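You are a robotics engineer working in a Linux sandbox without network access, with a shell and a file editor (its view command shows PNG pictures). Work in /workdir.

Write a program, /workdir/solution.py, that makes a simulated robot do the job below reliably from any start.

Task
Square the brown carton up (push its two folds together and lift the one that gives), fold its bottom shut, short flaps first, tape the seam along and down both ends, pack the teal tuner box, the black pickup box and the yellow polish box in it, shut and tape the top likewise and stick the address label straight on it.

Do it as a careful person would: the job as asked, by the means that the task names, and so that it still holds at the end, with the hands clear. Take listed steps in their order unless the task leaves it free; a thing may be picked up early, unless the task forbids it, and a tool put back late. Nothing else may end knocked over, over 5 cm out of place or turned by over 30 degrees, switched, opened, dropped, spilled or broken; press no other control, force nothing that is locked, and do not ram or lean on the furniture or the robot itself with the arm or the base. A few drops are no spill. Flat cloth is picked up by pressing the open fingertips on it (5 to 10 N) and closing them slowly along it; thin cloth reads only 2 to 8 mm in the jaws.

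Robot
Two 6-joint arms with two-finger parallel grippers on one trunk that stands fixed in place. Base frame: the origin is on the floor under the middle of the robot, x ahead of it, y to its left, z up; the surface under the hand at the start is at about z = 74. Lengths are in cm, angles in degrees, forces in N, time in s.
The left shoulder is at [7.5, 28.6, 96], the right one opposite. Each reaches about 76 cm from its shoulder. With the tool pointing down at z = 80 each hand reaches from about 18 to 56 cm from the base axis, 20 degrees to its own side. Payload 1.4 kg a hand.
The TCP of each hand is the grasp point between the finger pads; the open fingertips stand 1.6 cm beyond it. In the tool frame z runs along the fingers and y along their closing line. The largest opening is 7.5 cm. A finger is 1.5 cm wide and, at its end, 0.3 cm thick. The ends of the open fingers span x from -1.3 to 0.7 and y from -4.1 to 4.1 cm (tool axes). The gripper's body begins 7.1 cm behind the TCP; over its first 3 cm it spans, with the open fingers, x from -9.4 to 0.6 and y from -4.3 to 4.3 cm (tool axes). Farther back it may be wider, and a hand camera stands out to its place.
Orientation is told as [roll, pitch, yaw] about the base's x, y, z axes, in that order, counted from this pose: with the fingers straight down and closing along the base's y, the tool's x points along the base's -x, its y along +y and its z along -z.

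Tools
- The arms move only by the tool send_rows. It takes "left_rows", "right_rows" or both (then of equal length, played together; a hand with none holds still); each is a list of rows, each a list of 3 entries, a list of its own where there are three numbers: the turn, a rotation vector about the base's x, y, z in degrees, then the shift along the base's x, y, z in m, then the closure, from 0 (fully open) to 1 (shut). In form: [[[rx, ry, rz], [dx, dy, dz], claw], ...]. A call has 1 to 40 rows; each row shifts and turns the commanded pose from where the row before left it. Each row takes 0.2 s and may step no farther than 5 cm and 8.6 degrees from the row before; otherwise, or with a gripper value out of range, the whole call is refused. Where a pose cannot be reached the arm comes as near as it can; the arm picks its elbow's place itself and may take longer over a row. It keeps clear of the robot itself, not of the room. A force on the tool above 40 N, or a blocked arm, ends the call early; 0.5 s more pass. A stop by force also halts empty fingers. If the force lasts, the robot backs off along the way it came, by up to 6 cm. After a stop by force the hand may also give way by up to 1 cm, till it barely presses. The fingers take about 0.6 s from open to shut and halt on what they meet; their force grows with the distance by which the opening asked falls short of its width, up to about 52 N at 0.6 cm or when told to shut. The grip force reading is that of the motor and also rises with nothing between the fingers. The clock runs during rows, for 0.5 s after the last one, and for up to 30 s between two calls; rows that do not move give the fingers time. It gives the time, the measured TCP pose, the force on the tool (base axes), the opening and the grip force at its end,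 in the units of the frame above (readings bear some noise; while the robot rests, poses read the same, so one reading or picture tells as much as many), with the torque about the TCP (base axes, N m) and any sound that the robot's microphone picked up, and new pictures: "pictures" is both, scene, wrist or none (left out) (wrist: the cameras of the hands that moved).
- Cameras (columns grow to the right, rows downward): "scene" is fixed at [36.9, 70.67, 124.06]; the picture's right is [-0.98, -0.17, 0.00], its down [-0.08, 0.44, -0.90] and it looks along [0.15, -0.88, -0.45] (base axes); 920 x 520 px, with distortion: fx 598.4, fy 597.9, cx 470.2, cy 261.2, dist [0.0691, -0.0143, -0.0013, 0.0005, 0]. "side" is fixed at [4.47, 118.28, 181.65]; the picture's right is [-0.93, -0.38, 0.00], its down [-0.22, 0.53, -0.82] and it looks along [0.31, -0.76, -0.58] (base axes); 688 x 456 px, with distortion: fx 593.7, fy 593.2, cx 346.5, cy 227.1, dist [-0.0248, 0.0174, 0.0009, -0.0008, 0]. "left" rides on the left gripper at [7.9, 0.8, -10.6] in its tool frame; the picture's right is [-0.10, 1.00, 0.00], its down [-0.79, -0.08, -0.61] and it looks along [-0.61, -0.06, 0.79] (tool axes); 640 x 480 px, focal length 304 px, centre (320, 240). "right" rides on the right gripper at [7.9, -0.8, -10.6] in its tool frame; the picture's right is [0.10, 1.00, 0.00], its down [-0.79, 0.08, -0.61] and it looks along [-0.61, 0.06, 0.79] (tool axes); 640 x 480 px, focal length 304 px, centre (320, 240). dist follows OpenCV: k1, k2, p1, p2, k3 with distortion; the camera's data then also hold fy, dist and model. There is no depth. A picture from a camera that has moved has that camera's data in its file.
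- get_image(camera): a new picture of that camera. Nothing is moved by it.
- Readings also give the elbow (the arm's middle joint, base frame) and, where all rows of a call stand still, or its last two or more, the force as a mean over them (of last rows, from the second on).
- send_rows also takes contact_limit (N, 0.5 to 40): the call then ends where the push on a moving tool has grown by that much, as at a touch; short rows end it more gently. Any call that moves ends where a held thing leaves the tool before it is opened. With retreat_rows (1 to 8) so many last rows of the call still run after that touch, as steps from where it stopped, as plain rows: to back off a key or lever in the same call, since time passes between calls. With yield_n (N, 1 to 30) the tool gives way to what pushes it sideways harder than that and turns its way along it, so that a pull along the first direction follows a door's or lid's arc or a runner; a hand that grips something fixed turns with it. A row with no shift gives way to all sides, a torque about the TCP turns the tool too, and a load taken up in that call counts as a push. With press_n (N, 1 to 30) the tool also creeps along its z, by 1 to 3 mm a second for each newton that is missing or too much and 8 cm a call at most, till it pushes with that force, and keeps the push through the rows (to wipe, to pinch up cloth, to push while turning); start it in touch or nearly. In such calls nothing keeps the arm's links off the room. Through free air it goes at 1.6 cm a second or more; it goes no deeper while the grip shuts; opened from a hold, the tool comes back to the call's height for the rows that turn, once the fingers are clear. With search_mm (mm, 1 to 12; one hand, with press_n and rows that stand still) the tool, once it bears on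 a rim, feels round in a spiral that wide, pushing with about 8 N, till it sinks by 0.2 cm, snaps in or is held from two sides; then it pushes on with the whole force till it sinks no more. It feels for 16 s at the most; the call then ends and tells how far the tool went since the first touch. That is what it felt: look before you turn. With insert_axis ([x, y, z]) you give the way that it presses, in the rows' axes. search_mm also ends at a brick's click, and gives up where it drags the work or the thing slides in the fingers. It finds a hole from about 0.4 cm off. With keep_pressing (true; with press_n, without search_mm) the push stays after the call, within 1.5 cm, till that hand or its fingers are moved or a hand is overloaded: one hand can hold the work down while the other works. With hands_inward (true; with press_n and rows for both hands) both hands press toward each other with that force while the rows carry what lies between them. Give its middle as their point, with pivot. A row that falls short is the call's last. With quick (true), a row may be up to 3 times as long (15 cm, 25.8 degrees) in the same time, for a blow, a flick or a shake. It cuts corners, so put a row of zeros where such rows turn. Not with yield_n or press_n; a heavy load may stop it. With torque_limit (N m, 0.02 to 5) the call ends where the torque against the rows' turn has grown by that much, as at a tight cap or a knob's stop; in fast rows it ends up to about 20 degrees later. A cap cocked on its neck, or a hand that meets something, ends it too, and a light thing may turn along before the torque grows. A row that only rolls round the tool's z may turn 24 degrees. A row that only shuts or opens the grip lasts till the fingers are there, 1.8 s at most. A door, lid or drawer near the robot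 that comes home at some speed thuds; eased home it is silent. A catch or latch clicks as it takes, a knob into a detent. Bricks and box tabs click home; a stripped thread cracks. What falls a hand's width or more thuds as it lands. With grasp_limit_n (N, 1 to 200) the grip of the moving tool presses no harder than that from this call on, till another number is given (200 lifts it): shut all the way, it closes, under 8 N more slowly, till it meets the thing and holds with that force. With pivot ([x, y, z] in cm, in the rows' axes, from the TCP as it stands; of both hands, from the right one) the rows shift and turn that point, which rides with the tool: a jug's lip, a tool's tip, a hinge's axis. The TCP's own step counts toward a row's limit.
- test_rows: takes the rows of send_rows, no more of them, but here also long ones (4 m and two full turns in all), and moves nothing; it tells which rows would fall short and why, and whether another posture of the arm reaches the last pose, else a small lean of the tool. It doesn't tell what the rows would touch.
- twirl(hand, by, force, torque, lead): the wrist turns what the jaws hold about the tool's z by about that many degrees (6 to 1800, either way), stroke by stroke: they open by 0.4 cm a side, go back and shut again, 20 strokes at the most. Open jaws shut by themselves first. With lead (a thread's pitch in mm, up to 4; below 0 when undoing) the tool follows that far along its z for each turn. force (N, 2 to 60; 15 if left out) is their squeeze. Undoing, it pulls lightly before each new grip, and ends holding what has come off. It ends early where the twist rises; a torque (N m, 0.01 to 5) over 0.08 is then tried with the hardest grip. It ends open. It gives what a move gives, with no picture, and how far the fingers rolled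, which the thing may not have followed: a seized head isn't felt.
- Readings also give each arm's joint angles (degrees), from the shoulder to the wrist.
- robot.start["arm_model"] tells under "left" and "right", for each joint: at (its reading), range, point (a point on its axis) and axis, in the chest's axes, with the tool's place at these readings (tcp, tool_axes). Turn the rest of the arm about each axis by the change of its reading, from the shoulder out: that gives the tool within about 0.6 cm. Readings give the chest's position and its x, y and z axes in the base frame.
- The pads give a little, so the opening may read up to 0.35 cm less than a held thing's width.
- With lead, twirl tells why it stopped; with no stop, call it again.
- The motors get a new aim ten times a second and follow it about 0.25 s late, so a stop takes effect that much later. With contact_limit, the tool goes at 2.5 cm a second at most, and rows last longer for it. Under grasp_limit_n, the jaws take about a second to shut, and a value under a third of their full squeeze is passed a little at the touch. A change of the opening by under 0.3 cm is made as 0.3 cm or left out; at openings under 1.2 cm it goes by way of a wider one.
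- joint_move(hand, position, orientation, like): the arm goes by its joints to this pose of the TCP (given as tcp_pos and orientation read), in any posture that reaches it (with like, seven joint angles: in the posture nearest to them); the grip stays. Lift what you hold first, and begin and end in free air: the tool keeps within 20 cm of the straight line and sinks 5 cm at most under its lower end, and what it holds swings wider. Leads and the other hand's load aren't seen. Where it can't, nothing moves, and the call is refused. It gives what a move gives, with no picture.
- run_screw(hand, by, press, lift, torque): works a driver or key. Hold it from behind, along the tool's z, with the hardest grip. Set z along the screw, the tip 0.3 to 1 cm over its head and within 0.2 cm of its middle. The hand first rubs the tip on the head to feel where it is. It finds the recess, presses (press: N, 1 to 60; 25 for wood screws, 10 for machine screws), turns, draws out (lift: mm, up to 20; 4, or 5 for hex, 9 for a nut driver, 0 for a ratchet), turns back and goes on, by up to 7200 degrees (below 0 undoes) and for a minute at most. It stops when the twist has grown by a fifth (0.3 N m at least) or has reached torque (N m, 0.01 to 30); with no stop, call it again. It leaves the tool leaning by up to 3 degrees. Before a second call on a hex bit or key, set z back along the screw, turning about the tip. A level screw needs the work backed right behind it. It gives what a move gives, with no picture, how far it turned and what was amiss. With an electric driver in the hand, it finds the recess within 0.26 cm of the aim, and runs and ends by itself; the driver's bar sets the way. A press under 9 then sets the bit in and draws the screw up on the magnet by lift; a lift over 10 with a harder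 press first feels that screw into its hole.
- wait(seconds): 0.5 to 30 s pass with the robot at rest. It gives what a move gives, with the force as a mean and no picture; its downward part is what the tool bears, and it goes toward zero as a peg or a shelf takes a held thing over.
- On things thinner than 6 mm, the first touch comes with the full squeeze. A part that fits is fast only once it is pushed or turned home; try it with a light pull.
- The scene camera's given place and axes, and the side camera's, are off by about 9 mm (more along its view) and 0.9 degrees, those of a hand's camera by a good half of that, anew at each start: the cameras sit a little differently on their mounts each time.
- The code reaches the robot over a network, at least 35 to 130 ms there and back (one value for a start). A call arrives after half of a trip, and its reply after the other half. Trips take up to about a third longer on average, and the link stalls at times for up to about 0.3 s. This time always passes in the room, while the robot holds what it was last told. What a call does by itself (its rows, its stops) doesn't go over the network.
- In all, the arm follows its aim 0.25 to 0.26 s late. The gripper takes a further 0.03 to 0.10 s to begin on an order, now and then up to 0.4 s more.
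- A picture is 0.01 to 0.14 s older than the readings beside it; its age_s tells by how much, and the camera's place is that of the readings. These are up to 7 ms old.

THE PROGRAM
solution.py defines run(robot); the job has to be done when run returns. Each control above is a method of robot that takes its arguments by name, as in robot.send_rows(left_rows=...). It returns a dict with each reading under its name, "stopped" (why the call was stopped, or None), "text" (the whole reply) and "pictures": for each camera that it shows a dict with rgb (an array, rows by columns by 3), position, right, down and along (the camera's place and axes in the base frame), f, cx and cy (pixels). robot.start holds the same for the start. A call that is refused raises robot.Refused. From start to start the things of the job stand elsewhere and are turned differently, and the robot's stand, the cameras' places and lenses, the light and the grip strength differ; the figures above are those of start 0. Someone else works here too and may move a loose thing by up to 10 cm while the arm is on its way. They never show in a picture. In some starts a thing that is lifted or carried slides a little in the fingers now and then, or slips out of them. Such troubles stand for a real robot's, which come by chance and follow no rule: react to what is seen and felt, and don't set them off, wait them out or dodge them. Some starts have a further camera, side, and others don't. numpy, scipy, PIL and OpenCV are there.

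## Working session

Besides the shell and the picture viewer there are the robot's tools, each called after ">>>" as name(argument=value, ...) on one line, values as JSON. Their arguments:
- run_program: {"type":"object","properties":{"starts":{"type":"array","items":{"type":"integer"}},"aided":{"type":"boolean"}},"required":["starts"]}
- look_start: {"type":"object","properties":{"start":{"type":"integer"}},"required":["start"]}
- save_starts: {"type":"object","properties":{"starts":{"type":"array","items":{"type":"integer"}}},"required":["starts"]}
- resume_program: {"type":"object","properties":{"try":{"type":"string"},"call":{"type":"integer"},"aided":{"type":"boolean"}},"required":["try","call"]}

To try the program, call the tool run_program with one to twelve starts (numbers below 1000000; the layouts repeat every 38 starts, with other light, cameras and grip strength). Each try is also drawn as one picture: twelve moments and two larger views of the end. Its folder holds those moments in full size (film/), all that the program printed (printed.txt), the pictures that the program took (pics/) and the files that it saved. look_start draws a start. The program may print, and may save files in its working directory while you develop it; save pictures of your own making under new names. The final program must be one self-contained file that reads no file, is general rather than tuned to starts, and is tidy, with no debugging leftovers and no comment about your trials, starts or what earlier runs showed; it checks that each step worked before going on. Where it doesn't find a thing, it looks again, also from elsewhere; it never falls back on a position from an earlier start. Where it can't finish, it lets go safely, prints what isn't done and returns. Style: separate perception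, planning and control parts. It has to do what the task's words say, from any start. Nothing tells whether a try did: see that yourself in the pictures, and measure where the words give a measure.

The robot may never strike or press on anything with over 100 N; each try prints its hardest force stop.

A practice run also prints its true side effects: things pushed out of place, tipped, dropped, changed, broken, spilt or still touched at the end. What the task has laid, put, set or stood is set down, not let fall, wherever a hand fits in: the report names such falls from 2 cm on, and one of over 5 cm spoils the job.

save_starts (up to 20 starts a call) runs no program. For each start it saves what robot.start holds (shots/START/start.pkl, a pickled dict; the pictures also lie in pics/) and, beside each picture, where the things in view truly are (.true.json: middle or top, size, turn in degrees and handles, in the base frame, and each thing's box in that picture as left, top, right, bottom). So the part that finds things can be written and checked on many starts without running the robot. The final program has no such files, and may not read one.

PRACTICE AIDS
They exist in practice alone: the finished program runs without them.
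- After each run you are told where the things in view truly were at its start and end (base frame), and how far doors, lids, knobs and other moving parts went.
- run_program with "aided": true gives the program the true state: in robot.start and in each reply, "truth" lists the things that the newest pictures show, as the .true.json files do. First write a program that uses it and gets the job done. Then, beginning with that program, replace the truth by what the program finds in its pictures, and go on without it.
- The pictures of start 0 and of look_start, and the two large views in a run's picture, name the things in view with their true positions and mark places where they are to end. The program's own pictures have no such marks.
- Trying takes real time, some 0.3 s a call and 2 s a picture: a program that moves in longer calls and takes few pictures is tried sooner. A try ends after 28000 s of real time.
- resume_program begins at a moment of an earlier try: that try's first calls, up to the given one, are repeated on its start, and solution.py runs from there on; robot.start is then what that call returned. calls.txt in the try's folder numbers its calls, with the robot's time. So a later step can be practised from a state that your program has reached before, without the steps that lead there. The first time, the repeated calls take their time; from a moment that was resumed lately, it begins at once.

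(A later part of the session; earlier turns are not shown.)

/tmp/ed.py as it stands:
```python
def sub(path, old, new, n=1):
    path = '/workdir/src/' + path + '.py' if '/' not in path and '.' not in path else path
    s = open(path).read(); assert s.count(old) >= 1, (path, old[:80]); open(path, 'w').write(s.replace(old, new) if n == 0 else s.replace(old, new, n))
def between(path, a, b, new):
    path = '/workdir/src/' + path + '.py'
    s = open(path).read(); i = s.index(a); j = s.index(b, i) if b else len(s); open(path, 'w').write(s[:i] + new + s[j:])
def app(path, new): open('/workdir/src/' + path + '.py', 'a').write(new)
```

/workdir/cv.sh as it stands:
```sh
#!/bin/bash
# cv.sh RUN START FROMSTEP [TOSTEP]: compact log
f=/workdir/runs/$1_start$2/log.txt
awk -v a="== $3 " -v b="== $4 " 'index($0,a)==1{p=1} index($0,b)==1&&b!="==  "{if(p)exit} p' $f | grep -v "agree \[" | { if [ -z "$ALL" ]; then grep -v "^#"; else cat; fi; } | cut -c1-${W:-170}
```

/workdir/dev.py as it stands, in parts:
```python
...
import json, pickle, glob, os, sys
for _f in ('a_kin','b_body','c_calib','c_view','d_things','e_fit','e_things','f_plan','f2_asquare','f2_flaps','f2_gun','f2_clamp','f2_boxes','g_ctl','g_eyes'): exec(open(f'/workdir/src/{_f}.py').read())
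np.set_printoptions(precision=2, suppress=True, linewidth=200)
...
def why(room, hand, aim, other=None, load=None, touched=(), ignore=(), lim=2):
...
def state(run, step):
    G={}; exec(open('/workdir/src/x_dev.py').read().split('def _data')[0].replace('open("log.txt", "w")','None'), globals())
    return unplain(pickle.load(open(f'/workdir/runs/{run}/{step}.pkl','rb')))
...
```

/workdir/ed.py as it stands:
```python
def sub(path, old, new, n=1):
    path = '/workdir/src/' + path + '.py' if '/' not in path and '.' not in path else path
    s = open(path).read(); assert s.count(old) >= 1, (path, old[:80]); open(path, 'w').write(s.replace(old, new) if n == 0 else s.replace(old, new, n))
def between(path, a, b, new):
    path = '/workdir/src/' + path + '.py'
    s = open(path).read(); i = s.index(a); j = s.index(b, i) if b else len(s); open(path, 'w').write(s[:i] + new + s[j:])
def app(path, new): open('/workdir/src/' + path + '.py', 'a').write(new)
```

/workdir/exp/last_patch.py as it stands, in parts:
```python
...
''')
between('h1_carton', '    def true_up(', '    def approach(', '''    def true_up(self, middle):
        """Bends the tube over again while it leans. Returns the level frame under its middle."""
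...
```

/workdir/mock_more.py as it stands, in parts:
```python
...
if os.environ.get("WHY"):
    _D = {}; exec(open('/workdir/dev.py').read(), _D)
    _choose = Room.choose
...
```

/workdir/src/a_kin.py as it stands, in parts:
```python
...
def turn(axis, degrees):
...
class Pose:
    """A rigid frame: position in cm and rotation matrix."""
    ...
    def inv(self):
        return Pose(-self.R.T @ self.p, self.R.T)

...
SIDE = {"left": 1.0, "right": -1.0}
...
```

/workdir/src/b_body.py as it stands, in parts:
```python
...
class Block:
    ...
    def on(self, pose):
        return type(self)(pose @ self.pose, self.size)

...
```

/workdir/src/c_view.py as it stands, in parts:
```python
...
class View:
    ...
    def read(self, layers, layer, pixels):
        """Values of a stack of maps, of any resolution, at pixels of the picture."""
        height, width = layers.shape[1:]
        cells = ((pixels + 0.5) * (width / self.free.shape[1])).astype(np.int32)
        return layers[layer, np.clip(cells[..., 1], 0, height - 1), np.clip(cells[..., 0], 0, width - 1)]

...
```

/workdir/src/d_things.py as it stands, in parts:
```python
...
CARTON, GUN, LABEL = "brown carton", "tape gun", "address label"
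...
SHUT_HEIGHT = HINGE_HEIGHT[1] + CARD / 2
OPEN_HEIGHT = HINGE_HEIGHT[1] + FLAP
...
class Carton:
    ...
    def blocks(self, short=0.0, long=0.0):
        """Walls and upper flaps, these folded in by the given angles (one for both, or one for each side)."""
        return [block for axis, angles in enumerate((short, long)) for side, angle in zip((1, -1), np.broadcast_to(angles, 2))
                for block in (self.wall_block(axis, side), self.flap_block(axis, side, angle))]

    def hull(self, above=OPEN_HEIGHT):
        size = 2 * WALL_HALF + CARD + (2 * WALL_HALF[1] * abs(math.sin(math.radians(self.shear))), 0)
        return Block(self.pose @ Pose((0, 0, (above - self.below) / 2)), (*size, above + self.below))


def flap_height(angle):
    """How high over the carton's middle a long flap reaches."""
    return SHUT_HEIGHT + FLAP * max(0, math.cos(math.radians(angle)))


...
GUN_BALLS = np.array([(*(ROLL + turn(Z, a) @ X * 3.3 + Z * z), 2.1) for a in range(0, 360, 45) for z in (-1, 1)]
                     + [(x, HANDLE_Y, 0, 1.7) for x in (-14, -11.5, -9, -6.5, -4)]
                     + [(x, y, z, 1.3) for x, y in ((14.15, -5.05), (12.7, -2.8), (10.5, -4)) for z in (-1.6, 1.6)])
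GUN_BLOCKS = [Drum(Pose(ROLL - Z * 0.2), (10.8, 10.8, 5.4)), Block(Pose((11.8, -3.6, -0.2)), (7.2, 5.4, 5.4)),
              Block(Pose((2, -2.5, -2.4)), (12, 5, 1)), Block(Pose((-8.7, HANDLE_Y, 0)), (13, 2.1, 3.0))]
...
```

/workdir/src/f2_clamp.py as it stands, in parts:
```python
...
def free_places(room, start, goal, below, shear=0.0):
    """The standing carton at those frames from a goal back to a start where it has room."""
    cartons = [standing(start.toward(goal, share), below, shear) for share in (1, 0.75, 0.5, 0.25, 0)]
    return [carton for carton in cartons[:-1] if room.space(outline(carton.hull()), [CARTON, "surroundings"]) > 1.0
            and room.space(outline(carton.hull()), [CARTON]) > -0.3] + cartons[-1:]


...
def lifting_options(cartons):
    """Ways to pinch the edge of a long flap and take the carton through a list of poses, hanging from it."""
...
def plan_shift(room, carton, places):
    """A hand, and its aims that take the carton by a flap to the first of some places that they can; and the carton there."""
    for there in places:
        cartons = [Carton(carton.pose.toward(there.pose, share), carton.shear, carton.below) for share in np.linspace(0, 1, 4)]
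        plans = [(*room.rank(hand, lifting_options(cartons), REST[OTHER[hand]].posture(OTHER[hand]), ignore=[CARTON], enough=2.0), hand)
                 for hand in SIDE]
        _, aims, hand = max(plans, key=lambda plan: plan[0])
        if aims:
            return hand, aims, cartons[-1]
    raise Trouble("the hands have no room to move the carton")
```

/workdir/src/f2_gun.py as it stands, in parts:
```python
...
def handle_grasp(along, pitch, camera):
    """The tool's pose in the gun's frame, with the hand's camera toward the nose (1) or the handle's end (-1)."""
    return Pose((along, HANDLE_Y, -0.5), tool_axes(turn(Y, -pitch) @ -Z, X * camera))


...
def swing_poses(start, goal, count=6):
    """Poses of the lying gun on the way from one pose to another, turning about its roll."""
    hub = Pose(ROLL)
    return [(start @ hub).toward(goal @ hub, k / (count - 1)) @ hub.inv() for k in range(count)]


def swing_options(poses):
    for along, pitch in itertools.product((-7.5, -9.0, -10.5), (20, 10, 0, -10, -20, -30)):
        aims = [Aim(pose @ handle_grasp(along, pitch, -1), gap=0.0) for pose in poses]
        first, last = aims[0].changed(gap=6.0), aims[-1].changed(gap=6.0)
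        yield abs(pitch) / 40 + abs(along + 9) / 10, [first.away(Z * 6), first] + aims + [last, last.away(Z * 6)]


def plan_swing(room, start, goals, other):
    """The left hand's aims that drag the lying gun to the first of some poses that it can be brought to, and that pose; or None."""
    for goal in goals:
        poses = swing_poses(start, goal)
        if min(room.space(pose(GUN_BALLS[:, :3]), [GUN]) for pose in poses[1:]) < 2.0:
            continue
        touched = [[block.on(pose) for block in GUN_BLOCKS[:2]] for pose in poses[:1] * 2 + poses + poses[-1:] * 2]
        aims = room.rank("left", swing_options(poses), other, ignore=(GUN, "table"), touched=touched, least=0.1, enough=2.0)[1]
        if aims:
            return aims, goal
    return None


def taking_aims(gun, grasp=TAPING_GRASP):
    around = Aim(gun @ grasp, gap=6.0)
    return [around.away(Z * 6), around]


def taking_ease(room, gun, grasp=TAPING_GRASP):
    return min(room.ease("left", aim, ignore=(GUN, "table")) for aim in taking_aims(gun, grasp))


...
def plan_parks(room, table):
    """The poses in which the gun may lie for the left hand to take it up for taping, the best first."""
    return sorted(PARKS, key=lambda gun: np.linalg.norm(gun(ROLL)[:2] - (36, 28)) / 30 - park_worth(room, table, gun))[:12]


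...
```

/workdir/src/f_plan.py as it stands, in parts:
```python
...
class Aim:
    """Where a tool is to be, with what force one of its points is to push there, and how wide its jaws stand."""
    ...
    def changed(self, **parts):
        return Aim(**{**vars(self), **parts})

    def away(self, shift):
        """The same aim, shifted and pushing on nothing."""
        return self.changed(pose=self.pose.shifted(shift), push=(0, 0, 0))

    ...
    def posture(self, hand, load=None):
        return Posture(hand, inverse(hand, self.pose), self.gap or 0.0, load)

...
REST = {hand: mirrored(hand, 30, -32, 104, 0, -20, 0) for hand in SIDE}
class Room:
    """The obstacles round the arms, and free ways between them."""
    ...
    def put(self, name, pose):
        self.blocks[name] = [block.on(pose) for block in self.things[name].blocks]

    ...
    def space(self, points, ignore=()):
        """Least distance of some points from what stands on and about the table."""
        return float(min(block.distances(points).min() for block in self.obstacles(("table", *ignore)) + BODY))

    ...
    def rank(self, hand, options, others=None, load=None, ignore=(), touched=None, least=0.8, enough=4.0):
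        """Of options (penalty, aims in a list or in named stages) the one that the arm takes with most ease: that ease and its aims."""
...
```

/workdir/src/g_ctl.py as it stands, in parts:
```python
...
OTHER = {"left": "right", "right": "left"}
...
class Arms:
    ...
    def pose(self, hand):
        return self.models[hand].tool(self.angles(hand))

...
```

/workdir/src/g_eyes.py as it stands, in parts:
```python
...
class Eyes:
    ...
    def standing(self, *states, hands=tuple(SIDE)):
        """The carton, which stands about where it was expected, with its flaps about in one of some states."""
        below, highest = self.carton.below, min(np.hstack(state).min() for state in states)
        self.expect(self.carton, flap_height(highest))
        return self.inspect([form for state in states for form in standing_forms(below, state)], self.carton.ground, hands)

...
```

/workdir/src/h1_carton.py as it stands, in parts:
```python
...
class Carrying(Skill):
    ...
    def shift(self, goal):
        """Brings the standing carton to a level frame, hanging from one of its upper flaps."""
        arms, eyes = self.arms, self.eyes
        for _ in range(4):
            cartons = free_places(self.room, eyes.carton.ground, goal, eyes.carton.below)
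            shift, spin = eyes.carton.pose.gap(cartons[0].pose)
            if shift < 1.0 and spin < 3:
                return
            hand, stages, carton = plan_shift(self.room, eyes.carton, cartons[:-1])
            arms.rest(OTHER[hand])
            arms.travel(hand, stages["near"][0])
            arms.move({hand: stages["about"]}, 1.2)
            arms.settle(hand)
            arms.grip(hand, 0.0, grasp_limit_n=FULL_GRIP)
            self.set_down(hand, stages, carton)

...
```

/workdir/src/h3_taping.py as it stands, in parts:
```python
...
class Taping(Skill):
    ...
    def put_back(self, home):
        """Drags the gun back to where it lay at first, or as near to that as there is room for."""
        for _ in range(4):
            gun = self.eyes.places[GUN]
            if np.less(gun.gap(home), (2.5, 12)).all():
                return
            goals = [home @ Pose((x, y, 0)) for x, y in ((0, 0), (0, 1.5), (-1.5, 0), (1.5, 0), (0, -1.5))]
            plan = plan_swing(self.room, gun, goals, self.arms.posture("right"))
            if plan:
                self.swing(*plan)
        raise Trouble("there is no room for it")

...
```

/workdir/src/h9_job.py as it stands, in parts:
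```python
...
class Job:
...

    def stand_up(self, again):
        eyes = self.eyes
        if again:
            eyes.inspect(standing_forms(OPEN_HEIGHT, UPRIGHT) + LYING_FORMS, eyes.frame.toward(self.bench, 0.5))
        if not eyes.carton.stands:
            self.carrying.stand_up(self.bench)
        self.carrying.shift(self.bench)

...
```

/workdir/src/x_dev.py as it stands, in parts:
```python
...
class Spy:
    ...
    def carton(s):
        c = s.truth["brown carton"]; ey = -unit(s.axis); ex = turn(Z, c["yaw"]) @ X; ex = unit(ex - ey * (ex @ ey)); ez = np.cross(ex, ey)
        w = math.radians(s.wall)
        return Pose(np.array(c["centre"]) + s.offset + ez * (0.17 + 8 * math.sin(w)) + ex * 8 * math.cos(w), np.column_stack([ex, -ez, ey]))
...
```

```bash
cd /workdir; grep -l "== tape " runs/0[89]*_start*/log.txt | wc -l; grep -H "held thing left" runs/0[5-9]*_start*/log.txt | sed 's/stopped in row.*//' | cut -c6-90; ALL=1 W=120 ./cv.sh 099 121 tape2 | sed -n '/slip/,/MISHAP/p' | head; W=150 ./cv.sh 099 132 tape2 label| grep -v "note\|SEEN" | head -24; cat src/b_body.py | sed -n '1,60p'
```

```text
75
050_start35/log.txt:#52 t152 l tip [36.73  8.3  97.33] [-23.  -0.  35.] F [ 0.  1. -1
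050_start35/log.txt:#52 t152 r tip [40.01 -5.95 98.38] [ 40. -28.  16.] F [ 1. -1. -0
050_start35/log.txt:     ['
077_start29/log.txt:#148 t282 l [33.2 19.1 80.6] F1 g0.0 w 90.0 
090_start47/log.txt:#206 t423 r [ 47.6 -46.2  90.8] F1 g2.29 w 90.1 
090_start50/log.txt:#223 t459 r [ 44.1 -31.8  82.1] F1 g3.78 w 89.7 
096_start68/log.txt:#240 t501 r [ 54.6 -14.6  93.4] F1 g3.71 w 91.0 
096_start68/log.txt:#296 t609 r [ 43.2 -11.6 100.1] F1 g1.16 w 91.0 
097_start104/log.txt:#325 t591 l [30.  18.5 81.8] F2 g0.0 w 89.7 
097_start76/log.txt:#212 t433 r [ 52.8 -34.7  82.4] F2 g3.99 w 90.3 
097_start93/log.txt:#337 t678 r [ 42.5 -26.9  82.7] F1 g3.99 w 89.9 
099_start120/log.txt:#218 t457 r [ 43.9 -22.5  81.8] F1 g3.47 w 89.5 
099_start121/log.txt:#314 t634 l [31.3  6.9 92.3] F1 g0.0 w 89.4 
   slip [-0.  0.  0.] 0.0 roller [-0.  0. -0.]
#314 t634 l [31.3  6.9 92.3] F1 g0.0 w 89.4 stopped in row 7 (left hand): the held thing left the tool; the commanded po
#315 t634 l [31.3  6.9 92.3] F1 g0.0 w 89.4 
#316 t636 l [29.   8.7 99.8] F3 g0.0 w 89.4 
#318 t638 l [24.1 25.3 92.6] F2 g0.0 w 89.4 
#319 t639 l [24.1 25.3 92.5] F0 g0.0 w 89.4 
#321 t645 l [28.8 13.8 93.4] F3 g0.0 w 89.4 
   note tape gun [33.2  7.2] 45 err [ -0.4 -14.2] 5.7
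!  MISHAP there is no room to take the tape gun ['tape:3081', 'tape:2778', 'bring:2733', 'pick_up:2703']
== tape2 from call 344 cpu 111 MB 298
   hold ease 1.88 lean 48
   TRUE [43.  -0.6 79.2] 35.0 up 0 wall 89.3 B [90, 90, 90, 90] T [90, 90, 89, 90]
   after hold_down [-0.1 -0.4  0.1] [ 0.9 -0.  -0. ]
   TRUE [43.  -0.6 79.2] 35.0 up 0 wall 89.3 B [90, 90, 90, 90] T [90, 90, 89, 90]
   slip [0.1 0.  0. ] 1.0 roller [0.1 0.  0.3]
   slip [0.3 0.  0.2] 3.5 roller [0.2 0.  1. ]
   stroke miss [ 1.1  0.3 -0. ] R [ 0.2 -0.1  0.1] felt [ 8.3 -9.  -8.3]
!  MISHAP the roller has left its track ['tape:3081', 'tape:2785', 'g:3201', 'stroke:2771']
   TRUE [43.  -0.6 79.2] 35.0 up 0 wall 89.3 B [90, 90, 90, 90] T [90, 90, 90, 90]
   TRUE [43.  -0.6 79.2] 35.0 up 0 wall 89.3 B [90, 90, 90, 90] T [88, 88, 52, 52]
   hold ease 2.06 lean 48
   TRUE [43.  -0.6 79.2] 35.0 up 0 wall 89.3 B [90, 90, 90, 90] T [90, 90, 90, 90]
   after hold_down [-0.1 -0.4  0.2] [0.7 0.  0.2]
   TRUE [43.  -0.6 79.2] 35.0 up 0 wall 89.3 B [90, 90, 90, 90] T [90, 90, 90, 90]
   slip [ 0.2  0.  -0. ] 2.0 roller [0.1 0.  0.7]
   slip [-0.1  0.  -0. ] 0.6 roller [-0.1  0.  -0.2]
   stroke miss [ 1.1 -0.1  0.1] R [-0.1 -0.2  0. ] felt [6.3 1.6 0.9]
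   stroke miss [ 1.  -0.  -0.2] R [-0.2 -0.1 -0.1] felt [5.4 7.1 5.3]
   stroke miss [ 0.2 -0.1 -0.2] R [ 0.4 -0.1 -0. ] felt [-2.  12.3  9.6]
   stroke miss [-0.2 -0.6  0.6] R [ 0.4 -0.1 -0. ] felt [-0.7  8.3 -2.9]
   stroke miss [-1.  -0.5  0.8] R [ 0.4 -0.1 -0. ] felt [ 1.   1.1 -9.5]
   stroke miss [0.2 0.3 0. ] R [-0.2 -0.6  0.1] felt [-1.2 -2.  -8.8]
   stroke miss [ 0.5 -0.  -0.1] R [-0.2 -0.6  0.1] felt [-1.3 -1.2 -0.1]


# ---------------------------------------------------------------- the robot's shape

FINGER_PROFILE = vec((-6.6, -5.0, -3.5, -2.1, -0.8, 0.4, 1.6), (-9.5, -7.6, -5.6, -4.3, -3.0, -2.1, -1.3),
                     (2.4, 2.2, 1.6, 1.1, 0.63, 0.45, 0.25))
FINGER_SECTIONS = [(z, *(np.interp(z, FINGER_PROFILE[0], row) for row in FINGER_PROFILE[1:])) for z in np.linspace(1.6, -6.6, 12)]
FINGER_OUTLINE = np.array([(x, side * depth, z, side / 2) for z, low, thick in FINGER_SECTIONS
                           for x in np.linspace(low, 0.7, int(2.6 - low / 4)) for depth in (0.0, thick) for side in (-1, 1)])
HOUSING = np.array(
    [(x, y, z) for x in np.linspace(-9.4, 0.6, 9) for y in np.linspace(-4.3, 4.3, 8) for z in (-7.1, -8.6, -10.1)
     if abs(y) > 4 or abs(x + 4.4) > 4]
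    + [(-4.4 + 3 * math.cos(a), 3 * math.sin(a), z) for a in np.arange(8) * math.pi / 4 for z in (-12.5, -15, -17.5, -20)]
    + [(x, y, z) for x, z in ((9.6, -11.0), (8.3, -9.5), (8.3, -12.6), (6.8, -11.0)) for y in (-1.8, -0.6, 0.6, 1.8)]
    + [(x, 0.0, -11.0) for x in (1.8, 3.0, 4.2, 5.4)])
HAND_BULK = np.array([(-6.5, 0, -8.6, 4.6), (-2.0, 0, -8.6, 4.6), (-4.4, 0, -14, 3.5), (8.3, 0, -11, 2.3), (4, 0, -11, 2)])
FOREARM_BULK = np.array([(-6, y, 2.5, 3.4) for y in (-1.5, 1.5)] + [(0, 0, 0, 5.0)] + [(-6, 0, z, 3.5) for z in (6, 9, 12, 15, 18, 21)]
                        + [(1 - t) * vec(0, y, 0, 5.0) + t * vec(-6, 0, 21, 3.5) for y in (-3.8, 3.8) for t in np.arange(5) * 0.18])
WRIST_BULK = np.array([(0, 0, 0, 4.2), (-3, 0, 4, 3.6), (0, 0, WRIST_LINK, 3.3), (-4, 0, WRIST_LINK, 3.5), (-7, 0, WRIST_LINK, 3.6)])
FULL_GAP = 7.5
FINGERTIP = vec(-0.3, 0.0, 1.6)
FINGER_TAPER = np.maximum(1.0, 6.0 / (1.601 - FINGER_OUTLINE[:, 2]))


class Block:
    """An oriented box: the pose of its middle and its size."""

    def __init__(self, pose, size):
        self.pose = pose
        self.size = np.array(size, float)

    def on(self, pose):
        return type(self)(pose @ self.pose, self.size)

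    def corners(self):
        return self.pose(np.array(list(itertools.product((-0.5, 0.5), repeat=3))) * self.size)

    def distances(self, points):
        """Signed distances of points."""
        d = np.abs((points - self.pose.p) @ self.pose.R) - self.size / 2
        return np.sqrt((np.maximum(d, 0) ** 2).sum(axis=-1)) + np.minimum(d.max(axis=-1), 0)

    def crossed(self, points, eye):
        """Whether the block lies between points and an eye."""
        start, half = (points - self.pose.p) @ self.pose.R, np.maximum(self.size / 2 - 0.03, 0.005)
        way = (eye - self.pose.p) @ self.pose.R - start + 1e-9
        near, far = (-np.sign(way) * half - start) / way, (np.sign(way) * half - start) / way
        return np.maximum(near.max(axis=1), 0) < np.minimum(far.min(axis=1), 1)


class Drum(Block):
    """The cylinder that stands in a block."""

    def distances(self, points):
        local = (points - self.pose.p) @ self.pose.R
        out, up = np.hypot(local[..., 0], local[..., 1]) - self.size[0] / 2, np.abs(local[..., 2]) - self.size[2] / 2
        return np.hypot(np.maximum(out, 0), np.maximum(up, 0)) + np.minimum(np.maximum(out, up), 0)


CARRIAGE = Block(Pose((-4.3, 0, -8.15)), (10.2, 10.6, 3.7))
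```

```bash
cd /workdir; ALL=1 W=130 ./cv.sh 099 132 tape2 label| grep -v "note\|SEEN" | sed -n '/slip \[0.3/,/MISHAP/p'; ALL=1 W=130 ./cv.sh 099 132 tape2 label| grep -v "note\|SEEN" | sed -n '/slip \[-0.1/,+9p'; for s in 118 119 120 124 125 127 128; do grep "stroke miss" runs/099_start$s/log.txt | sed -n '1,2p;11,12p' | sed 's/   stroke miss//; s/R.*felt//' | tr '\n' ' ' | cut -c1-200; echo; done
```

```text
   slip [0.3 0.  0.2] 3.5 roller [0.2 0.  1. ]
#362 t730 l [ 28.5 -10.6 106.5] F6 g2.17 w 89.3 
#363 t732 l [ 29.8  -9.2 100.4] F2 g2.17 w 89.3 
#364 t733 l [ 29.8  -9.2 100.7] F2 g2.17 w 89.3 
#365 t734 l [ 29.6  -9.3 100.7] F7 g2.17 w 89.3 
#366 t735 l [ 29.9  -9.2 100.7] F4 g2.17 w 89.3 
#367 t736 l [ 30.9  -8.5 100.9] F6 g2.2 r [45.2  1.3 84.4] F22 g4.05 w 89.3  heard: rip
   stroke miss [ 1.1  0.3 -0. ] R [ 0.2 -0.1  0.1] felt [ 8.3 -9.  -8.3]
#368 t738 l [ 32.4  -7.  106.3] F3 g2.17 r [45.2  1.3 84.4] F20 g4.05 w 89.3  heard: rip
!  MISHAP the roller has left its track ['tape:3081', 'tape:2785', 'g:3201', 'stroke:2771']
   slip [-0.1  0.  -0. ] 0.6 roller [-0.1  0.  -0.2]
#407 t807 l [ 28.2 -10.5 106.7] F4 g2.17 w 89.3 
#408 t809 l [ 29.7  -9.6 100.3] F1 g2.17 w 89.3 
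#409 t810 l [ 29.9  -9.4 100.4] F7 g2.17 w 89.3 
#410 t810 l [ 29.8  -9.5 100.6] F2 g2.17 w 89.3 
#411 t811 l [ 30.   -9.4 100.6] F6 g2.17 w 89.3 
#412 t812 l [ 31.2  -8.6 100.6] F9 g2.2 r [45.2  1.2 84.4] F22 g4.28 w 89.3  heard: rip
   stroke miss [ 1.1 -0.1  0.1] R [-0.1 -0.2  0. ] felt [6.3 1.6 0.9]
#413 t815 l [ 31.1  -8.7 104.2] F9 g2.2 r [45.1  1.2 84.4] F22 g4.28 w 89.3  heard: rip
   stroke miss [ 1.  -0.  -0.2] R [-0.2 -0.1 -0.1] felt [5.4 7.1 5.3]
 [1.1 0.1 0.1]  [ 7.3 -2.8 -1.9]  [ 1.2  0.6 -0.3]  [ 7.9 -6.3 -3.3]  [1.1 0.1 0.2]  [ 7.9 -6.1 -4.2]  [ 1.1  0.3 -0.6]  [5.5 5.3 4. ] 

 [ 0.7  0.1 -0.2]  [6.8 2.2 1.9]  [ 0.7  0.3 -0.4]  [6.9 3.1 2.9]  [0.9 0.  0.1]  [ 7.1 -3.  -2.9]  [ 0.9  0.1 -0. ]  [6.4 3.  2. ] 

 [1.1 0.1 0. ]  [ 7.4 -4.2 -3.8]  [ 1.1  0.3 -0.2]  [ 6.8 -0.8 -0.6]  [1.1 0.  0. ]  [5.1 9.8 7.4]  [ 1.   0.2 -0.3]  [ 5.2 10.   7.6] 

 [1.1 0.1 0. ]  [6.6 0.9 0.6]  [ 1.1  0.3 -0.3]  [6.3 3.9 3.6]  [ 1.1  0.1 -0.2]  [5.9 6.4 6.2]  [ 1.2  0.2 -0.4]  [5.5 9.6 9. ] 

 [1.  0.1 0.1]  [ 7.1 -2.5 -2.3]  [ 0.9  0.2 -0.2]  [6.7 0.2 0.2]  [1.  0.  0.2]  [ 7.7 -7.2 -6.6]  [ 1.   0.2 -0.2]  [6.6 2.4 2.1] 

 [0.9 0.1 0.3]  [  9.  -13.5  -9.8]  [ 0.9  0.5 -0.2]  [ 8.3 -8.4 -5.2]  [ 0.9 -0.  -0. ]  [6.6 0.9 0.1]  [ 0.9  0.4 -0.3]  [ 7.1 -1.1 -0.5] 

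 [1.  0.  0.1]  [ 7.  -2.1 -1.7]  [ 1.1  0.1 -0.2]  [6.  4.6 3.1]  [ 1.1 -0.1  0.1]  [6.1 3.7 2.1]  [ 1.1  0.1 -0.2]  [ 4.8 12.6  9. ] 
```

```bash
cd /workdir; cat > /tmp/p.py <<'E'
from ed import *
sub('f2_clamp','''        plans = [(*room.rank(hand, lifting_options(cartons), REST[OTHER[hand]].posture(OTHER[hand]), ignore=[CARTON], enough=2.0), hand)
                 for hand in SIDE]''','''        touched = [carton.blocks()] * 2 + [[]] * 5 + [there.blocks()]
        plans = [(*room.rank(hand, lifting_options(cartons), REST[OTHER[hand]].posture(OTHER[hand]), ignore=[CARTON], touched=touched,
                             enough=2.0), hand) for hand in SIDE]''')
sub('h1_carton','''        for _ in range(4):
            cartons = free_places''','''        for attempt in range(4):
            cartons = free_places''')
sub('h1_carton','if shift < 1.0 and spin < 3:','if shift < 1.2 + attempt * 0.7 and spin < 3 + attempt:')
between('f2_gun','def swing_options(','def taking_aims','''def swing_options(poses):
    for camera, gap, along, pitch in itertools.product((-1, 1), (6.0, 4.0), (-7.5, -9.0, -10.5, -13.5), (20, 10, 0, -10, -20, -30)):
        aims = [Aim(pose @ handle_grasp(along, pitch, camera), gap=0.0) for pose in poses]
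        first, last = aims[0].changed(gap=gap), aims[-1].changed(gap=gap)
        yield (abs(pitch) / 40 + abs(along + 9) / 10 + (camera > 0) + (gap < 5),
               [first.away(Z * 6), first] + aims + [last, last.away(Z * 6)])


def plan_swing(room, start, goals, other):
    """The left hand's aims that drag the lying gun to the first of some poses that it can be brought to, and that pose; or None."""
    for goal in goals:
        poses = swing_poses(start, goal)
        spaces = [room.space(pose(GUN_BALLS[:, :3]), [GUN]) for pose in poses]
        if min(spaces[1:]) < min(2.0, spaces[0]):
            continue
        touched = [[block.on(pose) for block in GUN_BLOCKS[:2]] for pose in poses[:1] * 2 + poses + poses[-1:] * 2]
        aims = room.rank("left", swing_options(poses), other, ignore=(GUN, "table"), touched=touched, least=0.1, enough=2.0)[1]
        if aims:
            return aims, goal
    return None


''')
E
python3 /tmp/p.py; cat > /tmp/q.py <<'E'
exec(open('/workdir/dev.py').read())
import time
st=state('099_start129','stand_up'); room=Room(); room.blocks=st['room']['blocks']; goal=Pose((43.5,-1,74),turn(Z,38))
for xy,yaw,sh in (((44.8,-.5),39,9),((42.9,-1.9),38,16),((46,2),60,10),((42,-4),90,10),((43,0),13,5),((40,3),120,8)):
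    c=standing(Pose((*xy,74),turn(Z,yaw)),OPEN_HEIGHT,sh)
    try: h,s,e=plan_shift(room,c,free_places(room,c.ground,goal,OPEN_HEIGHT,sh)[:-1]); print(xy,yaw,h,s['about'][0].pose.R[:,2],e.pose.p[:2],round(e.pose.yaw),why(room,h,s['about'][0],touched=c.blocks(),ignore=[CARTON]))
    except Trouble as e: print(xy,yaw,e)
st=state('099_start121','tape2'); room.blocks=st['room']['blocks']; table=st['eyes']['table']; c=st['eyes']['carton']
for above in (SHUT_HEIGHT,flap_height(50)):
  room.blocks[CARTON]=[c.hull(above)]
  for xy,yaw in (((33.2,7.2),45),((32,10),40),((31,5),50),((30,2),60),((33,13),30),((29,-5),70),((28,-10),90)):
    g=Pose((*xy,76.9),turn(Z,yaw)); room.put(GUN,g); t=time.time(); p=plan_swing(room,g,plan_parks(room,table),REST['right'].posture('right'))
    print(xy,yaw,round(room.space(g(GUN_BALLS[:,:3]),[GUN]),1),round(taking_ease(room,g),1),p and (g.inv()(p[0][1].pose.p),p[0][1].gap,p[1].p[:2],round(p[1].yaw)),round(time.time()-t,1))
E
python3 /tmp/q.py
```

```text
(44.8, -0.5) 39 right [ 0.4  0.3 -0.9] [43.5 -1. ] 38 {'t5': (1.8, 9)}
(42.9, -1.9) 38 right [ 0.4  0.3 -0.9] [43.5 -1. ] 38 {'t5': (1.8, 29)}
(46, 2) 60 right [ 0.2  0.4 -0.9] [43.5 -1. ] 38 {'t5': (1.8, 41)}
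(42, -4) 90 right [ 0.   0.5 -0.9] [43.5 -1. ] 38 {'t5': (1.8, 5)}
(43, 0) 13 right [ 0.5  0.1 -0.9] [43.5 -1. ] 38 {'t7': (1.8, 9)}
(40, 3) 120 left [ 0.2 -0.4 -0.9] [41.8  1. ] 79 {'t5': (1.8, 1)}
(33.2, 7.2) 45 0.9 -3.1 None 1.8
(32, 10) 40 2.6 -0.2 (array([-7.5, -1.7, -0.5]), 4.0, array([34.1, 18.7]), 46) 0.3
(31, 5) 50 0.8 -1.5 None 2.6
(30, 2) 60 0.3 -0.3 None 1.2
(33, 13) 30 3.1 0.6 (array([-7.5, -1.7, -0.5]), 6.0, array([34.1, 18.7]), 46) 0.1
(29, -5) 70 -2.1 1.5 None 1.2
(28, -10) 90 -0.6 -6.8 None 0.1
(33.2, 7.2) 45 0.9 -3.6 None 1.4
(32, 10) 40 2.6 -0.2 (array([-7.5, -1.7, -0.5]), 4.0, array([35.3, 19.3]), 32) 0.2
(31, 5) 50 0.8 -1.5 None 1.9
(30, 2) 60 0.3 -0.9 None 1.0
(33, 13) 30 3.1 0.2 (array([-7.5, -1.7, -0.5]), 6.0, array([35.3, 19.3]), 32) 0.2
(29, -5) 70 -2.1 -2.4 None 0.8
(28, -10) 90 -0.6 -6.8 None 0.1
```

```bash
cd /workdir && ls && cat b.sh build.sh && wc -l src/*.py
```

```text
__pycache__
b.sh
bak
build.sh
cover.sh
crop.py
cv.sh
dev.py
ed.py
exp
inhand.pkl
l.sh
last.sh
lg.sh
log.txt
lt.sh
m.sh
mock.py
mock_more.py
mont.py
pics
q.sh
runs
shots
solution.py
src
start0
tools_summary.py
#!/bin/bash
cd /workdir; ./build.sh src/a_kin.py src/b_body.py src/c_calib.py src/c_view.py src/d_things.py src/e_fit.py src/e_things.py src/f_plan.py src/f2_*.py src/g_ctl.py src/g_eyes.py src/h[0-9]_*.py src/x_dev.py "$@"
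#!/bin/bash
# build.sh files... -> solution.py
cd /workdir; cat "$@" > solution.py; python3 -m py_compile solution.py
   159 src/a_kin.py
    94 src/b_body.py
   183 src/c_calib.py
   101 src/c_view.py
   117 src/d_things.py
   108 src/e_fit.py
   216 src/e_things.py
   125 src/f2_asquare.py
   155 src/f2_boxes.py
   170 src/f2_clamp.py
   137 src/f2_flaps.py
   144 src/f2_gun.py
   219 src/f_plan.py
   224 src/g_ctl.py
   178 src/g_eyes.py
   225 src/h1_carton.py
    97 src/h2_folding.py
   162 src/h3_taping.py
   197 src/h4_packing.py
   133 src/h9_job.py
   112 src/x_dev.py
  3256 total
```

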